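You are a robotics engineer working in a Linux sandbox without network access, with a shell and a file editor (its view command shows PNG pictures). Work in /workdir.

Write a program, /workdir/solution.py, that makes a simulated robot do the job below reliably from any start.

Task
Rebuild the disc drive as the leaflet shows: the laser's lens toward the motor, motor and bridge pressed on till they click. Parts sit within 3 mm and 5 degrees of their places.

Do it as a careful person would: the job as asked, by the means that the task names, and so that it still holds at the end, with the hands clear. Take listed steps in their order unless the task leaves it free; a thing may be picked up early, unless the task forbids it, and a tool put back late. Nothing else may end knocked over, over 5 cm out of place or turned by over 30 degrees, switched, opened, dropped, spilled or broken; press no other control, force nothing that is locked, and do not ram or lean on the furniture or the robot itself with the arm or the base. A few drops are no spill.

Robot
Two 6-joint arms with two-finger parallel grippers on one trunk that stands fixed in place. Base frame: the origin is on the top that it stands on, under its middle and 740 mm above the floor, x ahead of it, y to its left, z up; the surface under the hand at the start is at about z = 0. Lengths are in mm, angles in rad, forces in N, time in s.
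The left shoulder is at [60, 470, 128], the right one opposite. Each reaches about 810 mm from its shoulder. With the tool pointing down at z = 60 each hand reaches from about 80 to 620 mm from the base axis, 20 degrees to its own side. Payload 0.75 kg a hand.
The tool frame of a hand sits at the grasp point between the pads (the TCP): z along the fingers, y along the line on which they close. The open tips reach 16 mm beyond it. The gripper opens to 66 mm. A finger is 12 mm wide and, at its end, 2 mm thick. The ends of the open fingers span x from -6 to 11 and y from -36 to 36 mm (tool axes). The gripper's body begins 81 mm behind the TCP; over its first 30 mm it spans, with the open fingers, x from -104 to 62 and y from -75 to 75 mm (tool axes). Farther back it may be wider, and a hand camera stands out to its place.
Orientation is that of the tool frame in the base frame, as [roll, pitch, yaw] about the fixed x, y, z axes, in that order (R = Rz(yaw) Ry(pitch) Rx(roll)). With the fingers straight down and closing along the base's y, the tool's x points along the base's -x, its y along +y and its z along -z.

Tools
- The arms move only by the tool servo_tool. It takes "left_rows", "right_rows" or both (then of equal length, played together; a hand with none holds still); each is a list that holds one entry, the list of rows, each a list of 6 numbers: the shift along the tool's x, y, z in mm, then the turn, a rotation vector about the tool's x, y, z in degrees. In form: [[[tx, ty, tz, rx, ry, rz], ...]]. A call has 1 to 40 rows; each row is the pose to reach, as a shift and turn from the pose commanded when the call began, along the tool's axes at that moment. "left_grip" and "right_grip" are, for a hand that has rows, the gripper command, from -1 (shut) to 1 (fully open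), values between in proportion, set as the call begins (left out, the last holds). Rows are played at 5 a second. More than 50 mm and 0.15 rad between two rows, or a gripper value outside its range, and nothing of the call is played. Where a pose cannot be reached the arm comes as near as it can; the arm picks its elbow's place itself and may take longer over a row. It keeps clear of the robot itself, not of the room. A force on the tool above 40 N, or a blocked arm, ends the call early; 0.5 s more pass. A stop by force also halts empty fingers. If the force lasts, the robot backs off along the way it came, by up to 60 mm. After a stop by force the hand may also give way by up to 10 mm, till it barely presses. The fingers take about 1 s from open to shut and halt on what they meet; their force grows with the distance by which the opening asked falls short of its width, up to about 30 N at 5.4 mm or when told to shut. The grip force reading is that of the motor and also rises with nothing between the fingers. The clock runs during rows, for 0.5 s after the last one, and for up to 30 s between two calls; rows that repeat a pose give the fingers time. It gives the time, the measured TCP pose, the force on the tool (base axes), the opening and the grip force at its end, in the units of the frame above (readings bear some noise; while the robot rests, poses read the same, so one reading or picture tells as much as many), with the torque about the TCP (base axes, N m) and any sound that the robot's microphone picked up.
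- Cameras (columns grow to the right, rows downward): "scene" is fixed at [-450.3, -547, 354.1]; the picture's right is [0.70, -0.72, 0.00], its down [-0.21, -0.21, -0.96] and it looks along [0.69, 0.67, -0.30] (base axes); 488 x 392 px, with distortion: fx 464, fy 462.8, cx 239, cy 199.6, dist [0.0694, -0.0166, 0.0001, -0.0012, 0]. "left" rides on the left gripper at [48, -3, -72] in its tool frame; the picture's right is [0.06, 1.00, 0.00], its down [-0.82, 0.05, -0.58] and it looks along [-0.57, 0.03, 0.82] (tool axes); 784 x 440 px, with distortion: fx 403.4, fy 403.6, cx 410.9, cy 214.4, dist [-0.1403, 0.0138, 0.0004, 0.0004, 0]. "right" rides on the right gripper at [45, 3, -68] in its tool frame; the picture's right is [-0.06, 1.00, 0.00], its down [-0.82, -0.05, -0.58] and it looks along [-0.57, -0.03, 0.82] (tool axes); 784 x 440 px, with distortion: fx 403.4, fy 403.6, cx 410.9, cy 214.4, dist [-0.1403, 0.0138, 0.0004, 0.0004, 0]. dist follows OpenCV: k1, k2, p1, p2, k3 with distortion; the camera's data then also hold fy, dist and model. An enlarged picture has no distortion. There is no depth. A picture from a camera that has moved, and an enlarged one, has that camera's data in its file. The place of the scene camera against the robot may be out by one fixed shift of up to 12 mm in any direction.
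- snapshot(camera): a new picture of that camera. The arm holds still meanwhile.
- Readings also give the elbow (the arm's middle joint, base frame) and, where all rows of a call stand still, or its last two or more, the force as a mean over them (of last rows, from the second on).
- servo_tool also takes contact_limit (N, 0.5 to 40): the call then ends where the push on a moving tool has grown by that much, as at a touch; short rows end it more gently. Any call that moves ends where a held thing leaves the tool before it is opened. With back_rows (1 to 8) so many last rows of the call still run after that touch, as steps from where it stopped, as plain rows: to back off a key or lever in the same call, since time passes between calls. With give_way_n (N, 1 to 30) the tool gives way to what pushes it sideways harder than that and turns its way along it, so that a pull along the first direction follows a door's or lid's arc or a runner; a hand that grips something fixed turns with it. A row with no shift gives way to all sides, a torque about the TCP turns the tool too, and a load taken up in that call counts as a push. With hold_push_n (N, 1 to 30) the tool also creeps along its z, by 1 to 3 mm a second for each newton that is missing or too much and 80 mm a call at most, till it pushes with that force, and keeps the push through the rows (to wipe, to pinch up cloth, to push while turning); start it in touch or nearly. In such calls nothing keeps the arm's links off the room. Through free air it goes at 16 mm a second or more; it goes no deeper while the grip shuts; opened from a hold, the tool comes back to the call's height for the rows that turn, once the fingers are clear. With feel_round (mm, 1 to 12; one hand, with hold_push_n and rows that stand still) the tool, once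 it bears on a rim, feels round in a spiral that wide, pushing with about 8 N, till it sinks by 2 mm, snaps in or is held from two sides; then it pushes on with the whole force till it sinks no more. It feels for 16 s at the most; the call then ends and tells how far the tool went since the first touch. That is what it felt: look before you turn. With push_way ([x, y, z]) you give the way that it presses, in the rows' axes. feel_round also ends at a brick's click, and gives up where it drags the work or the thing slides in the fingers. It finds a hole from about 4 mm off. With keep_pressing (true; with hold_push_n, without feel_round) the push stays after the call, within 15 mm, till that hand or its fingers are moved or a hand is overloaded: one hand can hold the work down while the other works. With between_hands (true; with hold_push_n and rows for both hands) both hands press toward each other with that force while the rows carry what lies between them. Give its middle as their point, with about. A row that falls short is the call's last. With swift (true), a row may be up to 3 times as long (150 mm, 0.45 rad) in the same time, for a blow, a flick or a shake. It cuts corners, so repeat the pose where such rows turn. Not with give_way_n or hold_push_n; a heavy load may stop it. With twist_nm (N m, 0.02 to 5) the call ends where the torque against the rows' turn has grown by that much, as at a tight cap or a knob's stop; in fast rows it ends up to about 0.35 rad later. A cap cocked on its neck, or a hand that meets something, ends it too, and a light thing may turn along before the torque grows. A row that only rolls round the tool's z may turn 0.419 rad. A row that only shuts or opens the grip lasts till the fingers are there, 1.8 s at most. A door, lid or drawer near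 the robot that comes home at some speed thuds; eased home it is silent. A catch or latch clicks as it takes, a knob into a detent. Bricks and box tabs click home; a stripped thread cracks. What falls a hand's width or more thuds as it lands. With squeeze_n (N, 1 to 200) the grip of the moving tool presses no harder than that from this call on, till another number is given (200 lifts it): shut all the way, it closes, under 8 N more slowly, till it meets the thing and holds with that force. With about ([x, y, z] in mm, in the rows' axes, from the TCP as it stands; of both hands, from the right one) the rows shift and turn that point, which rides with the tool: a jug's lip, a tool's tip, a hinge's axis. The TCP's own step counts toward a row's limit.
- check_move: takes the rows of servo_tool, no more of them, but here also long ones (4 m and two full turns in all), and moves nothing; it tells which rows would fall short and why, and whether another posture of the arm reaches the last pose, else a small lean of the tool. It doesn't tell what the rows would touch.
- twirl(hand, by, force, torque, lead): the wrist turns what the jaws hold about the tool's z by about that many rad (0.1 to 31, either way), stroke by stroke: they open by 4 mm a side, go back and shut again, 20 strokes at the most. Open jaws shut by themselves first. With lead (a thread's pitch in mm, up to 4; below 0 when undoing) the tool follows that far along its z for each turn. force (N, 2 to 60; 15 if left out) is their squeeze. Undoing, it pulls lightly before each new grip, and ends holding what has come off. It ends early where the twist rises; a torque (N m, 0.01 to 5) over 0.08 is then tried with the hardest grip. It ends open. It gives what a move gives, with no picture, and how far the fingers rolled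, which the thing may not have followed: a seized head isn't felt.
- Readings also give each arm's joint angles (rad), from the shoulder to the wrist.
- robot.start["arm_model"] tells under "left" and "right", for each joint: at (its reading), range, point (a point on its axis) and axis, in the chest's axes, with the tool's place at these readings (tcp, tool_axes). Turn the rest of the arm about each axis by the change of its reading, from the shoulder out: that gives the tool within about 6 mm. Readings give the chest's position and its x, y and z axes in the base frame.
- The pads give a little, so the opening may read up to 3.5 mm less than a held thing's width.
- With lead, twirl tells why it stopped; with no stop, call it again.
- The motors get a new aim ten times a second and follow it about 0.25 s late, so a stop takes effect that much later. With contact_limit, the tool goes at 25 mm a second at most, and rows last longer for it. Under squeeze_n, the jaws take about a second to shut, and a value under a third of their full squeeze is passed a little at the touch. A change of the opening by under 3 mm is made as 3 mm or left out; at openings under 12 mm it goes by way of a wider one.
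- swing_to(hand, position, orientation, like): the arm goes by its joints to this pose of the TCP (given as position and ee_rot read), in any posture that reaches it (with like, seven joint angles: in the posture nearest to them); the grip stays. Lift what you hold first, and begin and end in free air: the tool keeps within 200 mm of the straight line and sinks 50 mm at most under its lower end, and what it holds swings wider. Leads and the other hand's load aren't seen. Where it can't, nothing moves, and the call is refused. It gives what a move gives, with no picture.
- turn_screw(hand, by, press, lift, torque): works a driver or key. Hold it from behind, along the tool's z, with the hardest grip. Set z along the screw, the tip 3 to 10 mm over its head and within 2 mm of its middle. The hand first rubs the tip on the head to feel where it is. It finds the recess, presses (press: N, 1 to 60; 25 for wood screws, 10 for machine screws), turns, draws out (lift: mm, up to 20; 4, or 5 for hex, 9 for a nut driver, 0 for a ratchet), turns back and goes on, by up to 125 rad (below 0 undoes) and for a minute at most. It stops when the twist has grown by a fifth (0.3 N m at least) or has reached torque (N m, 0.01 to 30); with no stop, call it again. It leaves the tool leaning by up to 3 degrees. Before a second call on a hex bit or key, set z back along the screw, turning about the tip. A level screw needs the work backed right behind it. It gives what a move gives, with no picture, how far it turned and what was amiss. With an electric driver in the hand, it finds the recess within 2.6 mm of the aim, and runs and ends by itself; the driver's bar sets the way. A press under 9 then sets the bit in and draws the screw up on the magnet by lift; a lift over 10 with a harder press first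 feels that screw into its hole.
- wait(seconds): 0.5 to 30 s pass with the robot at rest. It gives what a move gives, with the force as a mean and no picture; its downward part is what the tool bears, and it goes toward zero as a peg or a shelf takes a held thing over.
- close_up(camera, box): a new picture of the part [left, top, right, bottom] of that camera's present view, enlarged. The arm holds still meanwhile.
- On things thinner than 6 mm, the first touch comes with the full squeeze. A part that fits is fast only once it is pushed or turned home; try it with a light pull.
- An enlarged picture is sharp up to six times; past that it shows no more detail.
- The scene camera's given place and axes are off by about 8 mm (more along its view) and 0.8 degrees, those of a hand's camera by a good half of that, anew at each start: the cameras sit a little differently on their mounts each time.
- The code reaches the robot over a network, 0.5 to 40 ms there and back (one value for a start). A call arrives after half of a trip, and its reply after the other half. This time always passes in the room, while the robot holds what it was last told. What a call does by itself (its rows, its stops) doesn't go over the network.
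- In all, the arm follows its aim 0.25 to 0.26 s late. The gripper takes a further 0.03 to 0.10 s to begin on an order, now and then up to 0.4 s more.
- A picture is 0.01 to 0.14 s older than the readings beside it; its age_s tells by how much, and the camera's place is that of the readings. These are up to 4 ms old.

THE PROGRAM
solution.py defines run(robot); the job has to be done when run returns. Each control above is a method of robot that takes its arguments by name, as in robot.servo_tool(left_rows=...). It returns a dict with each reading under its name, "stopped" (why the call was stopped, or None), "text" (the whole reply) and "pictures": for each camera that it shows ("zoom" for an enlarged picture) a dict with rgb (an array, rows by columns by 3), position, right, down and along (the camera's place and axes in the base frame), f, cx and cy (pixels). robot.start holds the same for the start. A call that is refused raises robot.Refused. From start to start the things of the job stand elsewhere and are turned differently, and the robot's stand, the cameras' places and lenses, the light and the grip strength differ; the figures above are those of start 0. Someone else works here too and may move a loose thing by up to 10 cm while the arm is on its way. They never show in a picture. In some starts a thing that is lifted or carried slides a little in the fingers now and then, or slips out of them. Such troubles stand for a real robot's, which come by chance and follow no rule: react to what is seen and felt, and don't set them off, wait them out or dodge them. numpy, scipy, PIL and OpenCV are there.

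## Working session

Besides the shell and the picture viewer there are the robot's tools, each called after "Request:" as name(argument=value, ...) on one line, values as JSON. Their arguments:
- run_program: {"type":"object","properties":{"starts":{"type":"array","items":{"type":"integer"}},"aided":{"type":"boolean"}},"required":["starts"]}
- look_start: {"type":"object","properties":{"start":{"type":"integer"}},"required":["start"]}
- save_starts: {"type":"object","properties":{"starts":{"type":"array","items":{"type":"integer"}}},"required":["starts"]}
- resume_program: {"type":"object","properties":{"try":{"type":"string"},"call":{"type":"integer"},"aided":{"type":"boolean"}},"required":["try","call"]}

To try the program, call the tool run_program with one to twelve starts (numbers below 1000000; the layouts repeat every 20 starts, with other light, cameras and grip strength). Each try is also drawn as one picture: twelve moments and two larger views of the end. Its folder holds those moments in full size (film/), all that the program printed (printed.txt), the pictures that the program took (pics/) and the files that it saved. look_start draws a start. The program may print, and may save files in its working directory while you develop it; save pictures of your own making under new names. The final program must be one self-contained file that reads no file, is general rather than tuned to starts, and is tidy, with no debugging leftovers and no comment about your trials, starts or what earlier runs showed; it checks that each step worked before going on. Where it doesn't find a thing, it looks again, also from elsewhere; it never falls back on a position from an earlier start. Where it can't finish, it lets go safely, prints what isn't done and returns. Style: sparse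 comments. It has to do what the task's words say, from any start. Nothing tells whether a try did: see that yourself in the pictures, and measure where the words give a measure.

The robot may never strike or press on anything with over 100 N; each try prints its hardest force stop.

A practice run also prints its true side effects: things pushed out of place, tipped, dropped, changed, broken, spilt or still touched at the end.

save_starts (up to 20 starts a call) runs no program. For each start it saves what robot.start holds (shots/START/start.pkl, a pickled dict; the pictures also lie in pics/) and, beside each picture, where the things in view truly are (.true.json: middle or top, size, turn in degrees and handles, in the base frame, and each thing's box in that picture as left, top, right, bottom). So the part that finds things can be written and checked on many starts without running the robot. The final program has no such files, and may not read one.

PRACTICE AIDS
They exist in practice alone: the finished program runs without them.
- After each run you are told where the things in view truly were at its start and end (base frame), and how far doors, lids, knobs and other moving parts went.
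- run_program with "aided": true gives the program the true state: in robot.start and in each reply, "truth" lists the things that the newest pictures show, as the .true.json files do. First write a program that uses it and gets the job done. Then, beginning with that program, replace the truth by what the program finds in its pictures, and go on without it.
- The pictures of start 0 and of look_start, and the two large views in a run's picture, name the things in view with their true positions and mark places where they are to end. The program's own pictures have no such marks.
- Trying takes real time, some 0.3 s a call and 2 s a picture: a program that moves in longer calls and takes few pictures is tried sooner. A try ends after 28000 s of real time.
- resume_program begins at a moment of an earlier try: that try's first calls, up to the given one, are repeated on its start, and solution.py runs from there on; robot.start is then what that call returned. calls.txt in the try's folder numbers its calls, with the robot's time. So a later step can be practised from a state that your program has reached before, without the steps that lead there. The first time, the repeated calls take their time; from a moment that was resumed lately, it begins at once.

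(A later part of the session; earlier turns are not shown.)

View /workdir/view/scenes0.png

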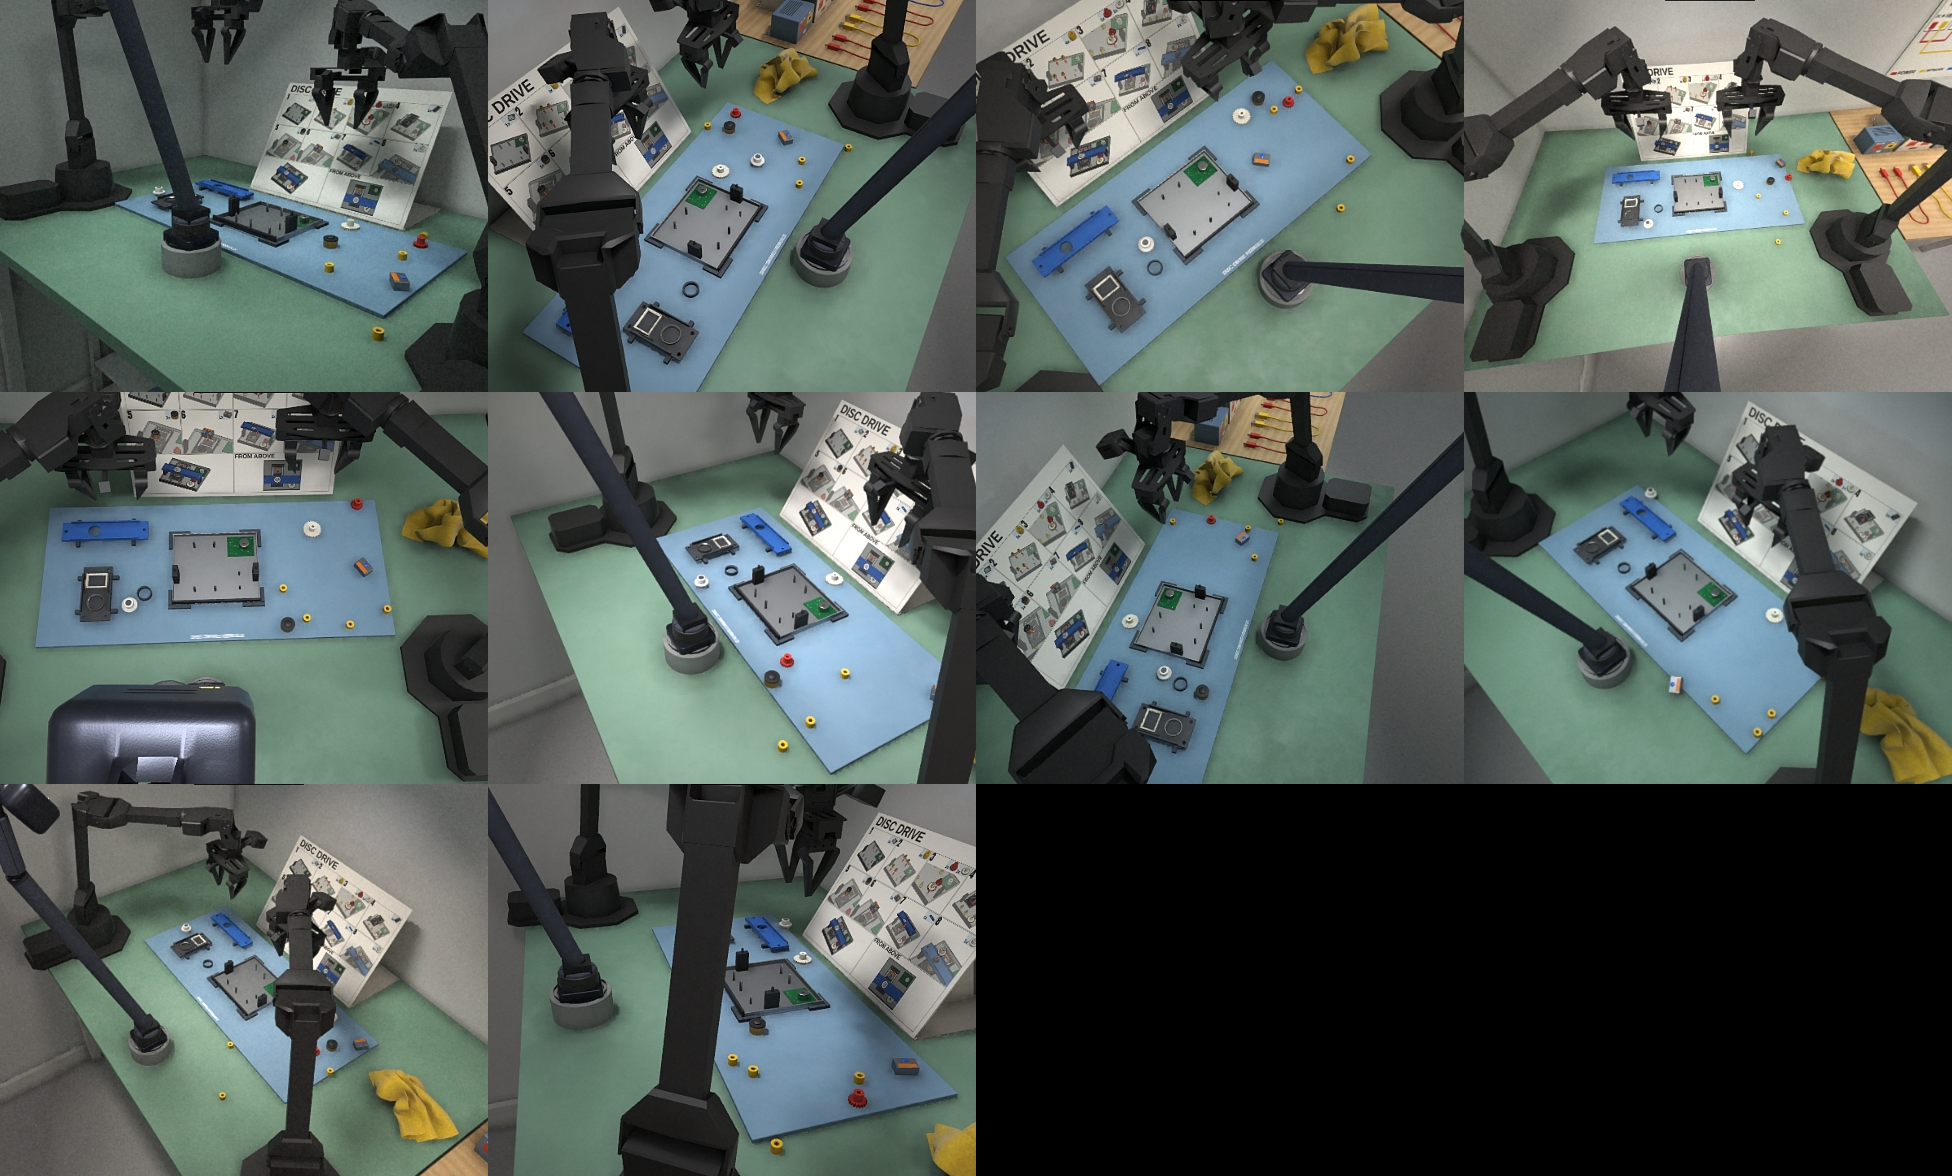

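View /workdir/view/scenes1.png

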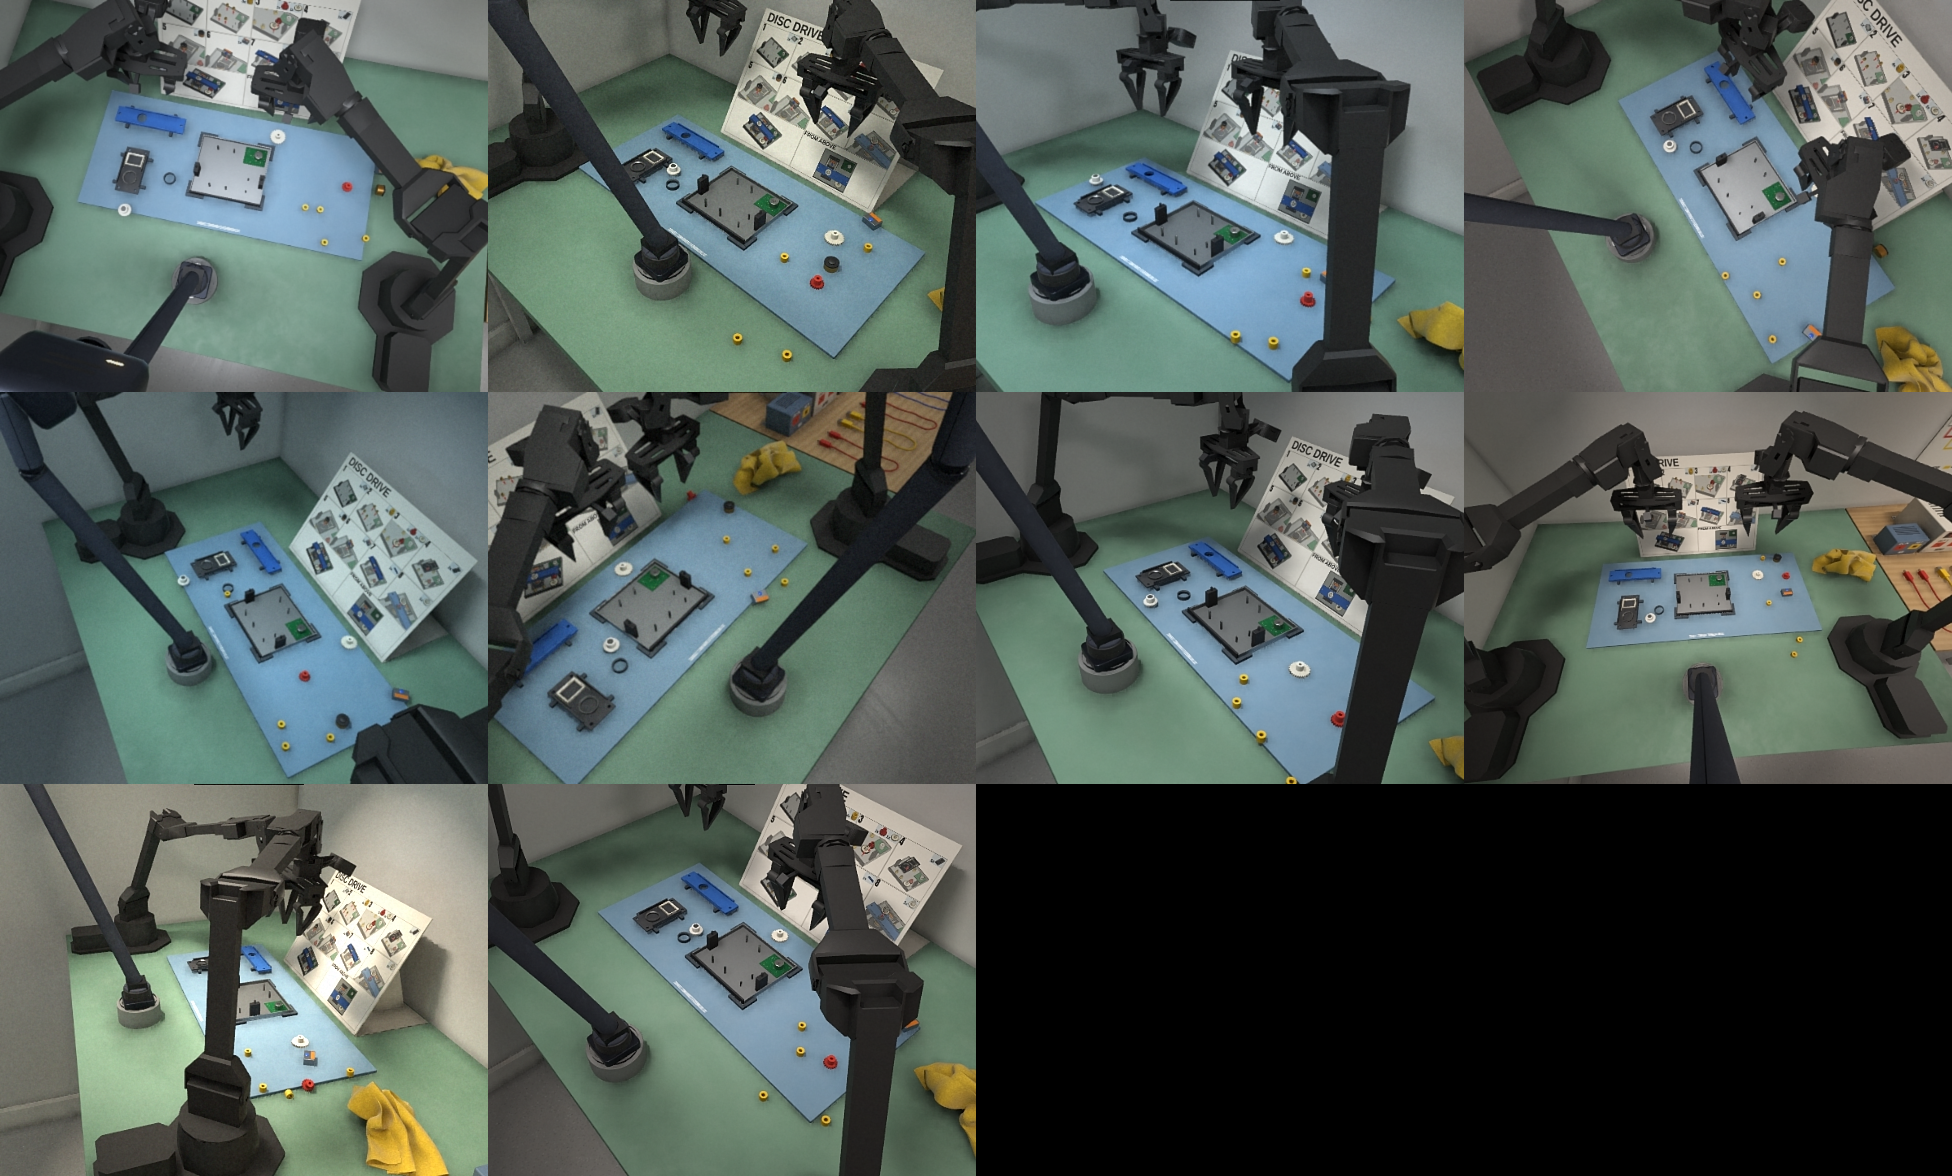

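```bash
cd /workdir; cat > dev/base.py <<'E'
import numpy as np, pickle, time
from scipy.spatial.transform import Rotation as Rot
def down(yaw=0.0, pitch=0.0):
    return Rot.from_euler('z',yaw,degrees=True).as_matrix() @ Rot.from_euler('y',-pitch,degrees=True).as_matrix() @ np.diag([-1.,1,-1])
class A:
    def __init__(s,robot):
        s.r=robot; s.last=robot.start; s.log=[]
    def pose(s,h):
        return np.array(s.last[h+'_position'],float), Rot.from_euler('xyz',s.last[h+'_ee_rot']).as_matrix()
    def go(s,h,p,R,step=30,**kw):
        p0,R0=s.pose(h)
        d=R0.T@(np.array(p,float)-p0); w=Rot.from_matrix(R0.T@R).as_rotvec()
        n=int(max(1,np.ceil(np.linalg.norm(d)/step),np.ceil(np.linalg.norm(w)/0.12)))
        rows=[list(d*k/n)+list(np.degrees(w)*k/n) for k in range(1,n+1)]
        rows=[[float(x) for x in r] for r in rows]
        s.last=s.r.servo_tool(**{h+'_rows':[rows]},**kw)
        p1,R1=s.pose(h)
        print('go',h,np.round(p,1),'err',np.round(p1-p,1),np.round(np.degrees(Rot.from_matrix(R1@R.T).as_rotvec()),2),s.last['stopped'],list(s.last.get('pictures',{})))
        return s.last
E
cat dev/base.py > solution.py; cat >> solution.py <<'E'
def run(robot):
    a=A(robot)
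    r=a.go('left',[200,380,300],down(0)); print(r['text']); print(r.keys())
    a.go('right',[200,-380,300],down(0))
    r=robot.snapshot(camera='scene'); print(r['text']); print(r.keys())
    for box in ([150,40,300,160],[160,55,230,111],[220,55,290,111],[160,105,230,161],[220,105,290,161],[195,160,275,224],[125,160,205,234],[260,150,350,230]):
        r=robot.close_up(camera='scene',box=box)
    print(r['text']); print({k:(v if k!='rgb' else v.shape) for k,v in r['pictures']['zoom'].items()})
    a.go('right',[260,-22,300],down(0,15))
    a.go('right',[260,-22,300],down(0,15))
    for box in ([260,0,560,168],[260,140,560,308],[260,270,560,438]):
        r=robot.close_up(camera='right',box=box)
    print(r['text']); print({k:(v if k!='rgb' else v.shape) for k,v in r['pictures']['zoom'].items()})
E
```

```text
(no output)
```

Request:
run_program(starts=[3])

```text
start 3: the program ran to its end; ended at 9 s after 16 calls; force stops 0; side effects: none; picture: runs/003_start3/film.png
truly, at the start (base frame, mm): rubber damper middle [237.0, -231.0, 14.0], turned 133.0 degrees; rubber damper middle [441.0, -252.0, 7.0], turned -79.0 degrees; rubber damper middle [73.0, -256.0, 6.0], turned -98.0 degrees; rubber damper middle [165.0, -306.0, 14.0], turned -69.0 degrees; laser deck middle [225.0, 208.0, 22.0], turned -90.0 degrees; laser block middle [370.0, -347.0, 16.0], turned 26.0 degrees; large gear middle [292.0, -171.0, 17.0], turned 79.0 degrees; small gear middle [305.0, -359.0, 17.0], turned 90.0 degrees; disc clamp middle [170.0, 148.0, 19.0], turned -2.0 degrees; spindle motor middle [294.0, -288.0, 18.0], turned -5.0 degrees; clamp bridge middle [360.0, 198.0, 22.0], turned -90.0 degrees; drive chassis middle [275.0, -22.0, 34.0], turned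 -90.0 degrees; drive board middle [275.0, -22.0, 8.0], turned -90.0 degrees; drive leaflet middle [542.0, -22.0, 133.0], turned -90.0 degrees; yellow cloth middle [349.0, -513.0, 26.0], its own corners [[350.0, -531.0, 1.0], [341.0, -408.0, 1.0], [327.0, -593.0, 15.0], [370.0, -627.0, 1.0]], 20% lying open
truly, at the end (base frame, mm): rubber damper middle [237.0, -231.0, 14.0], turned 133.0 degrees; rubber damper middle [441.0, -252.0, 7.0], turned -79.0 degrees; rubber damper middle [73.0, -256.0, 6.0], turned -98.0 degrees; rubber damper middle [165.0, -306.0, 14.0], turned -69.0 degrees; laser deck middle [225.0, 208.0, 22.0], turned -90.0 degrees; laser block middle [370.0, -347.0, 16.0], turned 26.0 degrees; large gear middle [292.0, -171.0, 17.0], turned 79.0 degrees; small gear middle [305.0, -359.0, 17.0], turned 90.0 degrees; disc clamp middle [170.0, 148.0, 19.0], turned -2.0 degrees; spindle motor middle [294.0, -288.0, 18.0], turned -5.0 degrees; clamp bridge middle [360.0, 198.0, 22.0], turned -90.0 degrees; drive chassis middle [275.0, -22.0, 34.0], turned -90.0 degrees; drive board middle [275.0, -22.0, 8.0], turned -90.0 degrees; drive leaflet middle [542.0, -22.0, 133.0], turned -90.0 degrees
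hand): the arm was blocked (upper arm on something outside); the commanded pose is now the measured one []
time_s: 2.7
left_position: [226.0, 329.7, 287.1]
left_ee_rot: [3.135, -0.007, -3.141]
left_ft_force: [-2.3, 2.0, -2.7]
left_ft_torque: [0.13, 0.08, 0.01]
left_opening: 65.9
left_grasp_force: 0.0
left_joint angles: [0.702, -0.44, 0.0, 1.801, 0.0, 1.791, 0.702]
left_elbow: [3.9, 518.0, 425.0]
right_position: [319.4, -149.4, 240.1]
right_ee_rot: [-3.131, -0.009, -3.136]
right_ft_force: [-0.2, 0.7, -0.6]
right_ft_torque: [-0.02, -0.01, -0.01]
right_opening: 65.9
right_grasp_force: 0.1
right_joint angles: [0.89, 0.195, 0.0, 1.279, 0.002, 1.681, 0.883]
right_elbow: [132.9, -379.0, 411.0]
left joints allow a turn about the tool's z of: [3.665, -2.269]
the left upper arm leant on something, up to 24 N
chest position: [-0.1, 0.1, 128.1]
chest axes: [[1.0, 0.0001, 0.0], [-0.0001, 1.0, 0.0], [0.0, 0.0, 1.0]]
head pan, tilt: [-0.096, 1.073]
stops so far: 1
stopped in row 11 (left hand): the arm was blocked (upper arm on something outside); the commanded pose is now the measured one
dict_keys(['stopped', 'text', 'time_s', 'left_position', 'left_ee_rot', 'left_ft_force', 'left_ft_torque', 'left_opening', 'left_grasp_force', 'left_joint angles', 'left_elbow', 'right_position', 'right_ee_rot', 'right_ft_force', 'right_ft_torque', 'right_opening', 'right_grasp_force', 'right_joint angles', 'right_elbow', "left joints allow a turn about the tool's z of", 'the left upper arm leant on something, up to 24 N', 'chest position', 'chest axes', 'head pan, tilt', 'stops so far', 'stopped in row 11 (left hand)', 'pictures'])
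go right [ 200 -380  300] err [0.8 0.6 2.2] [ 0.55 -0.52 -0.2 ] None []
taken
dict_keys(['stopped', 'text', 'taken', 'pictures'])
4.90 times; it has an f, cx and cy of its own
{'position': array([-84.7,  -7.2, 630.1]), 'right': array([-0.0952, -0.9955,  0.    ]), 'down': array([-0.8747,  0.0836, -0.4775]), 'along': array([ 0.4753, -0.0454, -0.8787]), 'f': 976.8, 'cx': -74.7, 'cy': 242.4, 'age_s': 0.043, 'rgb': (392, 488, 3)}
go right [260 -22 300] err [-3.1 -1.9 -4.9] [-0.31  0.39  0.12] None []
go right [260 -22 300] err [-1.4  1.7 -0.1] [-0.2   0.16  0.21] None []
2.41 times; it has an f, cx and cy of its own
{'position': array([194.9, -17.3, 358.4]), 'right': array([0.0549, 0.9984, 0.0116]), 'down': array([ 0.6421, -0.0442,  0.7654]), 'along': array([ 0.7647, -0.0346, -0.6434]), 'f': 971.3, 'cx': 394.7, 'cy': -134.2, 'age_s': 0.03, 'rgb': (443, 784, 3)}
```

```bash
cd /workdir; ls -R runs/003_start3; cat runs/003_start3/calls.txt | cut -c1-200; head -3 runs/003_start3/printed.txt; python3 -c "
import cv2,glob,numpy as np
f=sorted(glob.glob('runs/003_start3/pics/*zoom*.png')); print(f,[cv2.imread(x).shape for x in f])
"
```

```text
runs/003_start3:
calls.txt
film
film.png
pics
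printed.txt
solution.py

runs/003_start3/film:
00_0s.png
01_0s.png
02_5s.png
03_5s.png
04_5s.png
05_5s.png
06_5s.png
07_5s.png
08_5s.png
09_5s.png
10_9s.png
11_9s.png

runs/003_start3/pics:
000_left.json
000_left.png
000_right.json
000_right.png
000_scene.json
000_scene.png
004_scene.json
004_scene.png
005_zoom.json
005_zoom.png
006_zoom.json
006_zoom.png
007_zoom.json
007_zoom.png
008_zoom.json
008_zoom.png
009_zoom.json
009_zoom.png
010_zoom.json
010_zoom.png
011_zoom.json
011_zoom.png
012_zoom.json
012_zoom.png
015_zoom.json
015_zoom.png
016_zoom.json
016_zoom.png
017_zoom.json
017_zoom.png
1 2.7 s servo_tool
2 5.1 s servo_tool
3 5.1 s snapshot
4 5.1 s close_up
5 5.2 s close_up
6 5.2 s close_up
7 5.2 s close_up
8 5.3 s close_up
9 5.3 s close_up
10 5.3 s close_up
11 5.4 s close_up
12 8.5 s servo_tool
13 9.3 s servo_tool
14 9.3 s close_up
15 9.3 s close_up
16 9.4 s close_up
go left [200 380 300] err [ 26.  -50.3 -12.9] [0.38 0.4  0.03] stopped in row 11 (left hand): the arm was blocked (upper arm on something outside); the commanded pose is now the measured one []
time_s: 2.7
left_position: [226.0, 329.7, 287.1]
['runs/003_start3/pics/005_zoom.png', 'runs/003_start3/pics/006_zoom.png', 'runs/003_start3/pics/007_zoom.png', 'runs/003_start3/pics/008_zoom.png', 'runs/003_start3/pics/009_zoom.png', 'runs/003_start3/pics/010_zoom.png', 'runs/003_start3/pics/011_zoom.png', 'runs/003_start3/pics/012_zoom.png', 'runs/003_start3/pics/015_zoom.png', 'runs/003_start3/pics/016_zoom.png', 'runs/003_start3/pics/017_zoom.png'] [(392, 488, 3), (392, 488, 3), (392, 488, 3), (392, 488, 3), (392, 488, 3), (392, 488, 3), (392, 488, 3), (392, 488, 3), (443, 784, 3), (443, 784, 3), (443, 784, 3)]
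```

View /workdir/runs/003_start3/film.png

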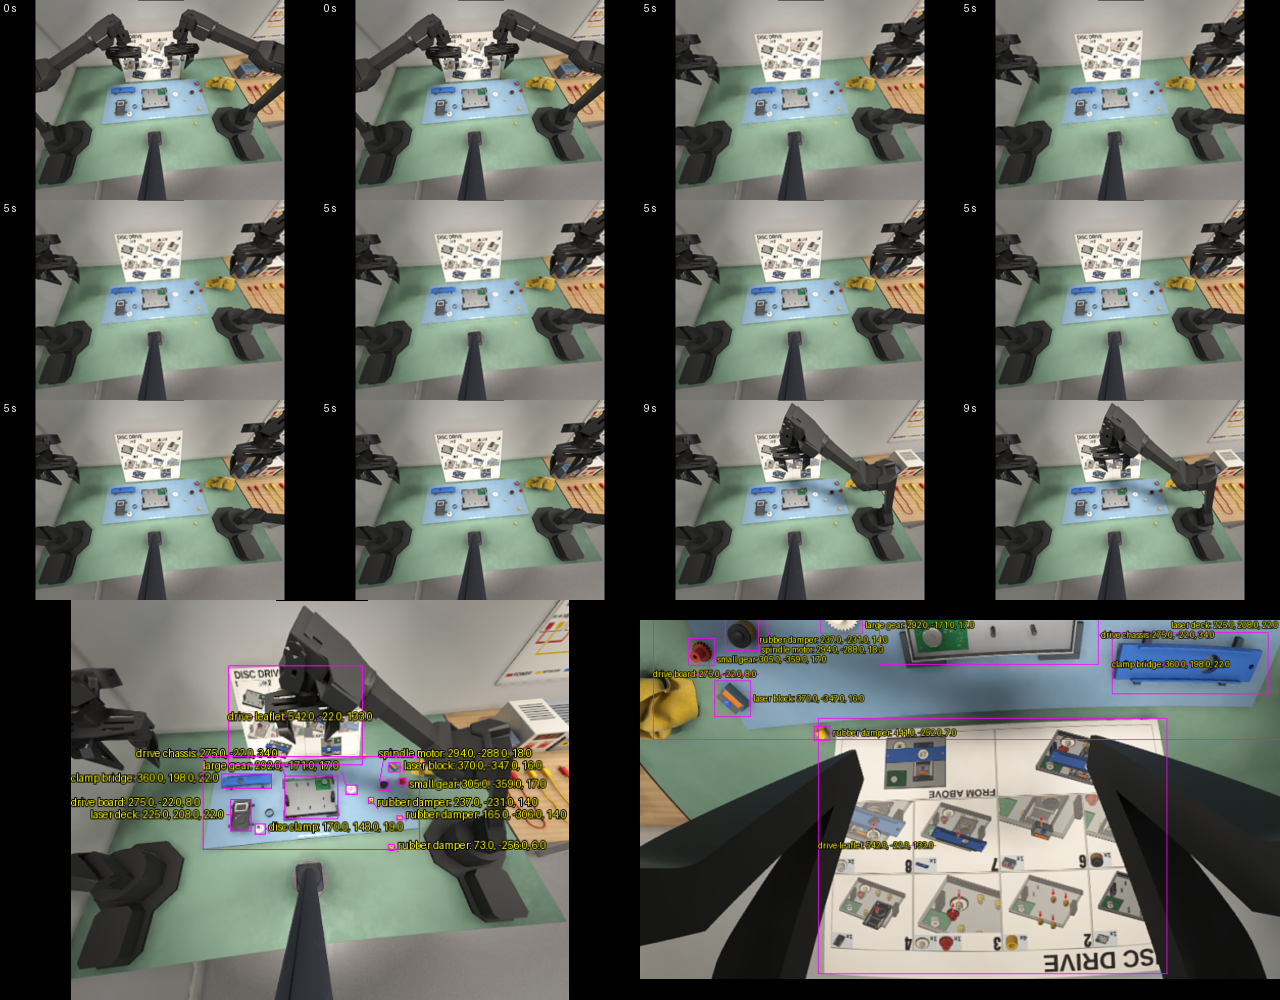

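```bash
cd /workdir; python3 -c "
import cv2,glob,numpy as np
p='runs/003_start3/pics/'
z=[cv2.imread(p+f'{i:03d}_zoom.png') for i in range(5,13)]
cv2.imwrite('view/a.png',np.vstack([np.hstack(z[:4]),np.hstack(z[4:])]))
z=[cv2.imread(p+f'{i:03d}_zoom.png')[::-1,::-1] for i in (17,16,15)]
cv2.imwrite('view/b.png',np.vstack(z))
"
```

```text
(no output)
```

View /workdir/view/a.png

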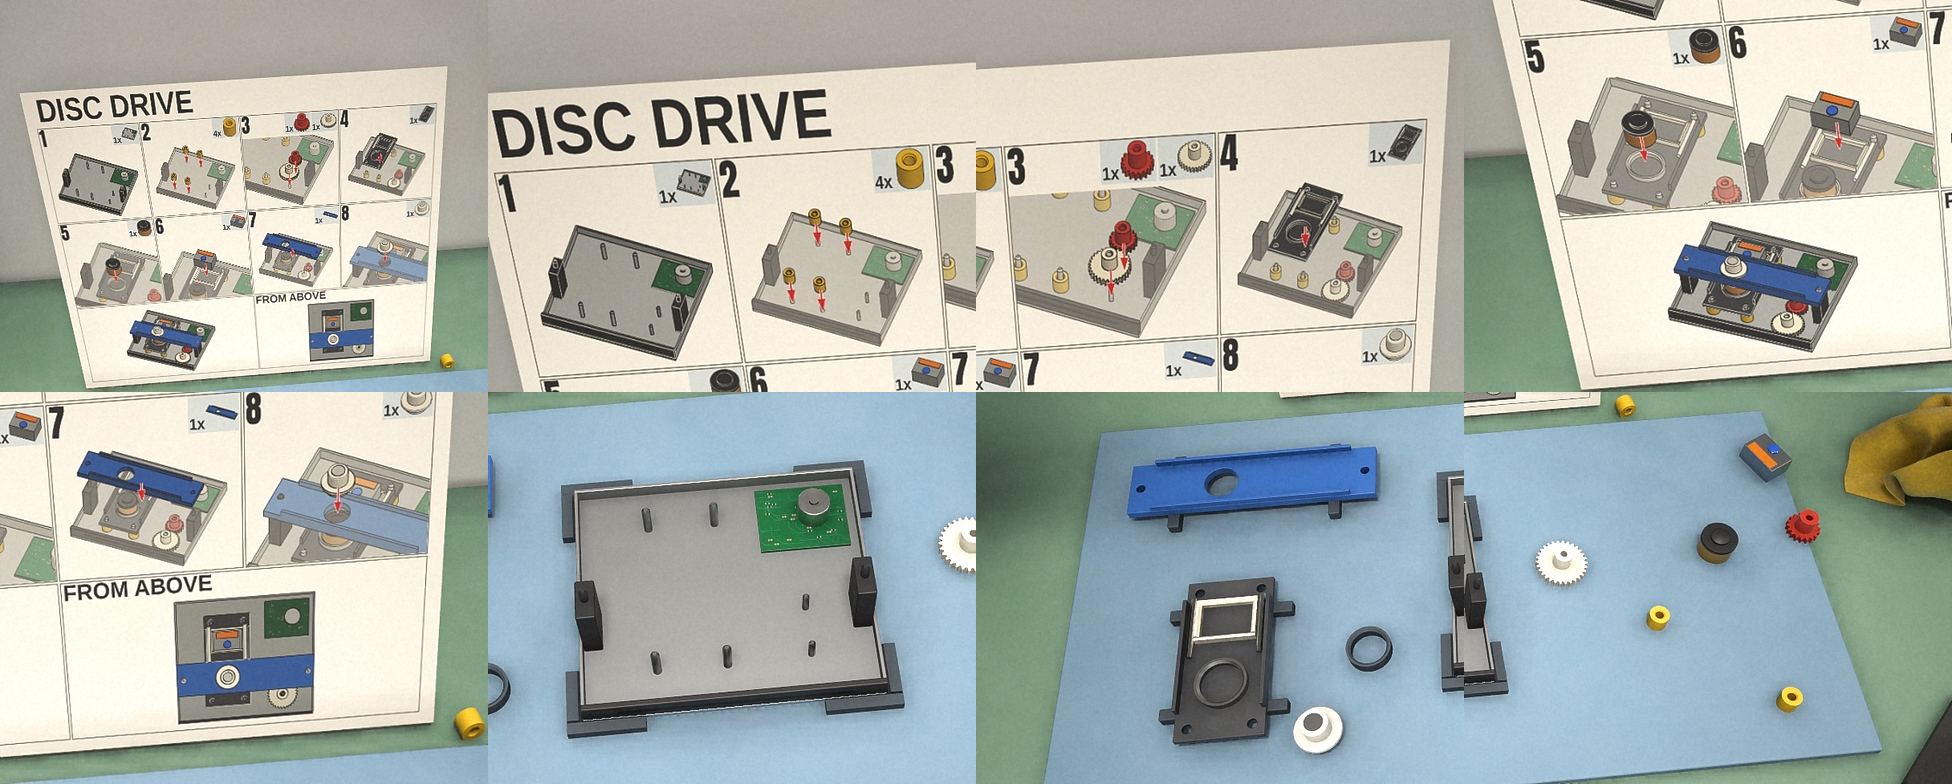

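View /workdir/view/b.png

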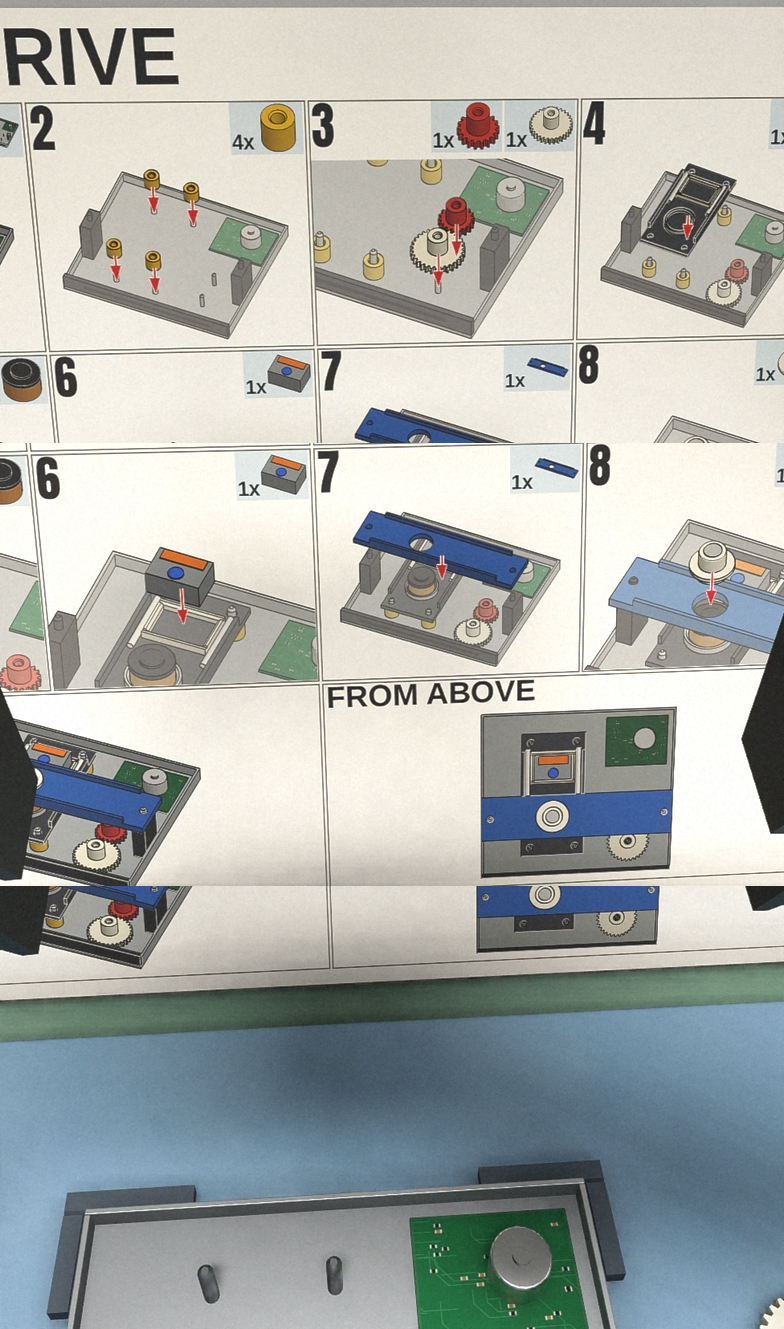

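```bash
cd /workdir; df -h . | tail -1; cat > dev/base.py <<'E'
import numpy as np, pickle, time
from scipy.spatial.transform import Rotation as Rot
def down(yaw=0.0, pitch=0.0):
    return Rot.from_euler('z',yaw,degrees=True).as_matrix() @ Rot.from_euler('y',-pitch,degrees=True).as_matrix() @ np.diag([-1.,1,-1])
class Logged:
    def __init__(s,robot):
        s._r=robot; s.start=robot.start; s.Refused=robot.Refused; s._log=[('start',{},s._slim(robot.start))]
    def _slim(s,r):
        d={k:v for k,v in r.items() if k!='pictures'}
        d['pictures']={c:{k:v for k,v in p.items() if k!='rgb'} for c,p in r.get('pictures',{}).items()}
        return d
    def __getattr__(s,name):
        def f(**kw):
            r=getattr(s._r,name)(**kw); s._log.append((name,kw,s._slim(r))); return r
        return f
    def save(s):
        pickle.dump(s._log,open('log.pkl','wb'))
class A:
    def __init__(s,robot):
        s.r=robot; s.last=robot.start
    def pose(s,h):
        return np.array(s.last[h+'_position'],float), Rot.from_euler('xyz',s.last[h+'_ee_rot']).as_matrix()
    def go(s,h,p,R,step=30,say=False,**kw):
        p0,R0=s.pose(h)
        d=R0.T@(np.array(p,float)-p0); w=Rot.from_matrix(R0.T@R).as_rotvec()
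        n=int(max(1,np.ceil(np.linalg.norm(d)/step),np.ceil(np.linalg.norm(w)/0.12)))
        rows=[list(d*k/n)+list(np.degrees(w)*k/n) for k in range(1,n+1)]
        rows=[[float(x) for x in r] for r in rows]
        s.last=s.r.servo_tool(**{h+'_rows':[rows]},**kw)
        p1,R1=s.pose(h)
        if say or s.last['stopped'] or np.linalg.norm(p1-p)>12: print('go',h,np.round(p,1),'err',np.round(p1-p,1),np.round(np.degrees(Rot.from_matrix(R1@R.T).as_rotvec()),2),s.last['stopped'])
        return s.last
    def view(s,h,target,yaw,pitch,dist,up=12):
        R=down(yaw,pitch); a=np.radians(35-up)
        p=np.array(target,float)-R@(np.array([46,0,-70.])+dist*np.array([-np.sin(a),0,np.cos(a)]))
        assert p[2]>50,p
        s.go(h,p,R)
        return s.r.snapshot(camera=h)
E
cat dev/base.py > solution.py; cat >> solution.py <<'E'
def run(robot):
    robot=Logged(robot)
    try:
        a=A(robot)
        a.go('left',[320,250,220],down(0))
        C=[275,-22,12]
        for yaw,pitch,dist in ((0,-15,260),(0,0,240),(0,20,250),(45,0,230),(90,-10,240),(90,20,250),(135,0,240),(180,0,240),(180,15,250),(90,0,300),(0,0,320),(-45,0,240),(-80,0,240)):
            a.view('right',C,yaw,pitch,dist)
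            if pitch==20: robot.close_up(camera='right',box=[270,50,550,207])
        a.go('right',[300,-200,200],down(0))
        for T,yaw,pitch,dist in (([292,-171,17],0,0,150),([292,-171,17],60,25,170),([294,-288,17],0,0,150),([294,-288,17],60,25,170),([305,-359,17],0,0,150),([305,-359,17],60,25,170),([370,-347,17],0,0,150),([370,-347,17],60,25,170),([237,-231,14],0,0,150),([237,-231,14],60,25,170)):
            a.view('right',T,yaw,pitch,dist)
            robot.close_up(camera='right',box=[300,70,520,194])
        a.go('right',[300,-280,200],down(0))
        for T in ([225,208,22],[360,198,22]):
            for yaw,pitch,dist in ((0,-10,190),(0,20,200),(-90,0,190),(-90,25,200),(-170,0,190),(-45,0,190),(60,0,190)):
                a.view('left',T,yaw,pitch,dist)
                if pitch>=20: robot.close_up(camera='left',box=[270,50,550,207])
        for T,yaw,pitch,dist in (([170,148,19],0,0,150),([170,148,19],-90,25,170)):
            a.view('left',T,yaw,pitch,dist)
            robot.close_up(camera='left',box=[300,70,520,194])
        for yaw,pitch,dist in ((0,0,260),(-45,0,240),(-90,0,240),(-90,20,250),(-135,0,240),(45,0,240)):
            a.view('left',C,yaw,pitch,dist)
    finally:
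        robot.save()
E
```

```text
/dev/vda        252G  1.5G   80G   2% /
```

Request:
run_program(starts=[3])

```text
start 3: the program ran to its end; ended at 121 s after 111 calls; force stops 0; side effects: none; picture: runs/004_start3/film.png
truly, at the start (base frame, mm): rubber damper middle [237.0, -231.0, 14.0], turned 133.0 degrees; rubber damper middle [441.0, -252.0, 7.0], turned -79.0 degrees; rubber damper middle [73.0, -256.0, 6.0], turned -98.0 degrees; rubber damper middle [165.0, -306.0, 14.0], turned -69.0 degrees; laser deck middle [225.0, 208.0, 22.0], turned -90.0 degrees; laser block middle [370.0, -347.0, 16.0], turned 26.0 degrees; large gear middle [292.0, -171.0, 17.0], turned 79.0 degrees; small gear middle [305.0, -359.0, 17.0], turned 90.0 degrees; disc clamp middle [170.0, 148.0, 19.0], turned -2.0 degrees; spindle motor middle [294.0, -288.0, 18.0], turned -5.0 degrees; clamp bridge middle [360.0, 198.0, 22.0], turned -90.0 degrees; drive chassis middle [275.0, -22.0, 34.0], turned -90.0 degrees; drive board middle [275.0, -22.0, 8.0], turned -90.0 degrees; drive leaflet middle [542.0, -22.0, 133.0], turned -90.0 degrees; yellow cloth middle [349.0, -513.0, 26.0], its own corners [[350.0, -531.0, 1.0], [341.0, -408.0, 1.0], [327.0, -593.0, 15.0], [370.0, -627.0, 1.0]], 20% lying open
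truly, at the end (base frame, mm): rubber damper middle [237.0, -231.0, 14.0], turned 133.0 degrees; rubber damper middle [441.0, -252.0, 7.0], turned -79.0 degrees; rubber damper middle [73.0, -256.0, 6.0], turned -98.0 degrees; rubber damper middle [165.0, -306.0, 14.0], turned -69.0 degrees; laser deck middle [225.0, 208.0, 22.0], turned -90.0 degrees; laser block middle [370.0, -347.0, 16.0], turned 26.0 degrees; large gear middle [292.0, -171.0, 17.0], turned 79.0 degrees; small gear middle [305.0, -359.0, 17.0], turned 90.0 degrees; disc clamp middle [170.0, 148.0, 19.0], turned -2.0 degrees; spindle motor middle [294.0, -288.0, 18.0], turned -5.0 degrees; clamp bridge middle [360.0, 198.0, 22.0], turned -90.0 degrees; drive chassis middle [275.0, -22.0, 34.0], turned -90.0 degrees; drive board middle [275.0, -22.0, 8.0], turned -90.0 degrees; yellow cloth middle [349.0, -513.0, 26.0], its own corners [[350.0, -531.0, 1.0], [341.0, -408.0, 1.0], [327.0, -593.0, 15.0], [370.0, -627.0, 1.0]], 20% lying open; drive leaflet middle [542.0, -22.0, 133.0], turned -90.0 degrees
```

```bash
cd /workdir; ls runs/004_start3; ls runs/004_start3/pics | grep png | tr '\n' ' '; cat > dev/mont.py <<'E'
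import sys,cv2,numpy as np
def mont(ims,cols,out,scale=1.0):
    h=max(i.shape[0] for i in ims); w=max(i.shape[1] for i in ims)
    ims=[cv2.copyMakeBorder(i,0,h-i.shape[0],0,w-i.shape[1],cv2.BORDER_CONSTANT) for i in ims]
    while len(ims)%cols: ims.append(ims[0]*0)
    m=np.vstack([np.hstack(ims[i:i+cols]) for i in range(0,len(ims),cols)])
    if scale!=1: m=cv2.resize(m,None,fx=scale,fy=scale,interpolation=cv2.INTER_AREA)
    cv2.imwrite(out,m)
if __name__=='__main__':
    import glob
    run,cols,scale=sys.argv[1],int(sys.argv[2]),float(sys.argv[3])
    ims=[]
    for n in sys.argv[4:]:
        f=glob.glob(f'runs/{run}*/pics/{int(n):03d}_*.png')[0]
        im=cv2.imread(f); cv2.putText(im,n,(5,25),0,0.8,(0,255,255),2); ims.append(im)
    mont(ims,cols,'view/a.png',scale)
E
python3 dev/mont.py 004 3 0.8 4 6 8 9 11 13 15 16 18
```

```text
calls.txt
film
film.png
log.pkl
pics
printed.txt
solution.py
000_left.png 000_right.png 000_scene.png 003_right.png 005_right.png 008_right.png 009_zoom.png 011_right.png 013_right.png 016_right.png 017_zoom.png 019_right.png 021_right.png 024_right.png 026_right.png 029_right.png 031_right.png 033_right.png 037_right.png 038_zoom.png 040_right.png 041_zoom.png 044_right.png 045_zoom.png 047_right.png 048_zoom.png 051_right.png 052_zoom.png 054_right.png 055_zoom.png 058_right.png 059_zoom.png 061_right.png 062_zoom.png 065_right.png 066_zoom.png 068_right.png 069_zoom.png 073_left.png 075_left.png 076_zoom.png 079_left.png 081_left.png 082_zoom.png 084_left.png 087_left.png 089_left.png 092_left.png 094_left.png 095_zoom.png 097_left.png 100_left.png 101_zoom.png 103_left.png 106_left.png 108_left.png 111_left.png 112_zoom.png 114_left.png 115_zoom.png 118_left.png 120_left.png 122_left.png 124_left.png 127_left.png 129_left.png Traceback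 (most recent call last):
  File "/workdir/dev/mont.py", line 14, in <module>
    f=glob.glob(f'runs/{run}*/pics/{int(n):03d}_*.png')[0]
      ~~~~~~~~~~~~~~~~~~~~~~~~~~~~~~~~~~~~~~~~~~~~~~~~~^^^
IndexError: list index out of range
```

View /workdir/view/a.png

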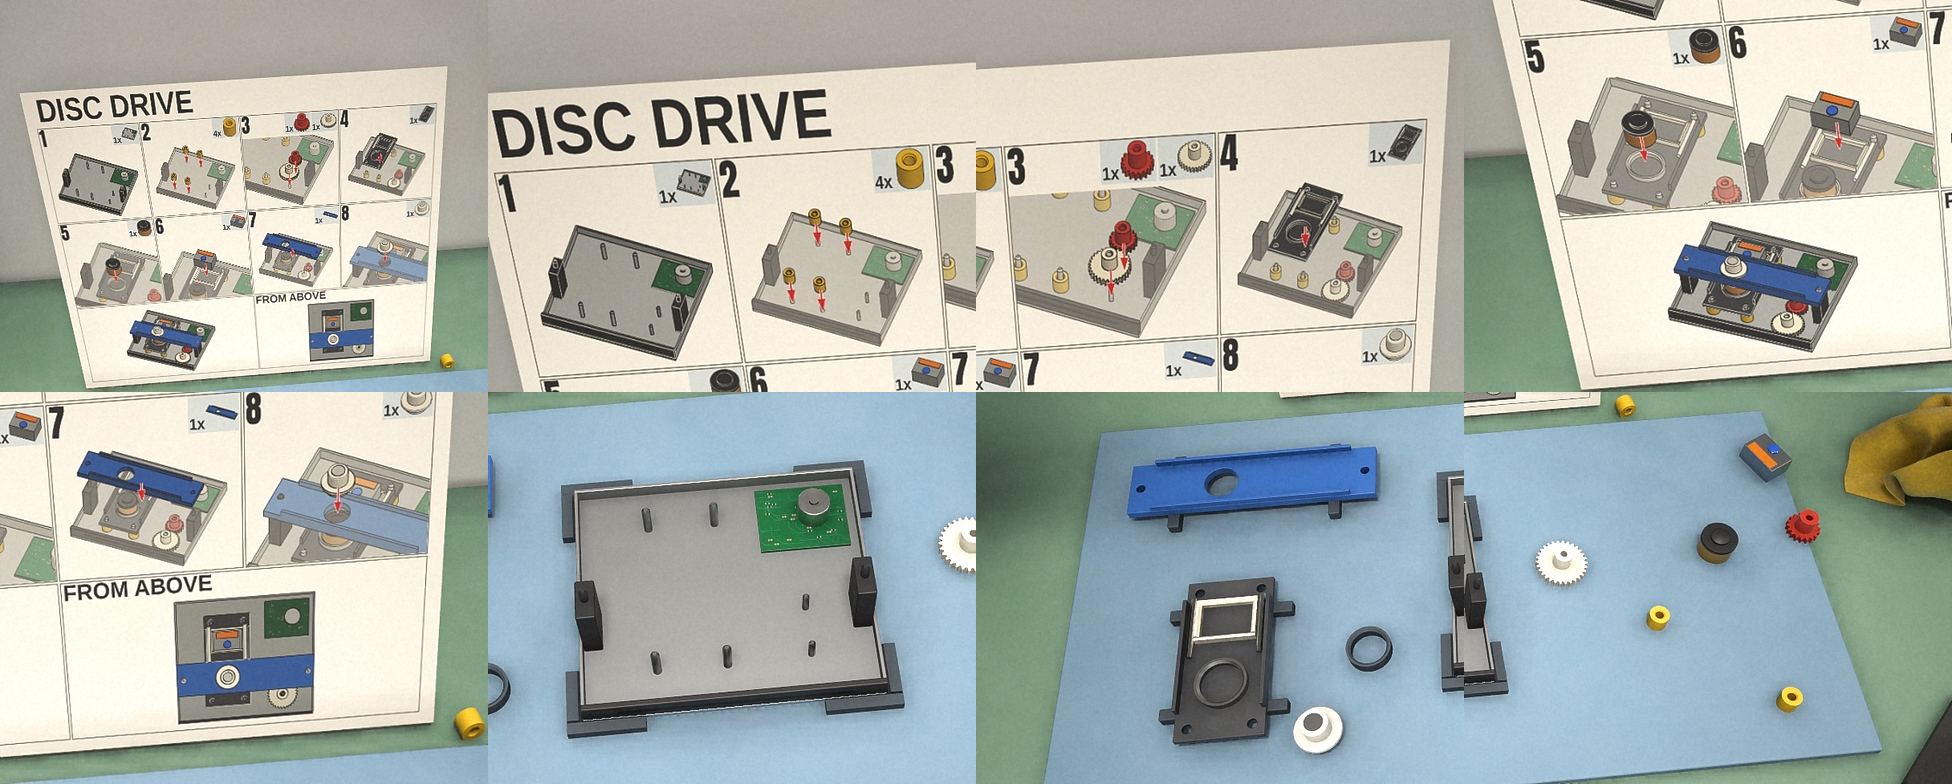

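```bash
cd /workdir; python3 dev/mont.py 004 2 1 3 5 8 9 13 16 17 21
```

```text
(no output)
```

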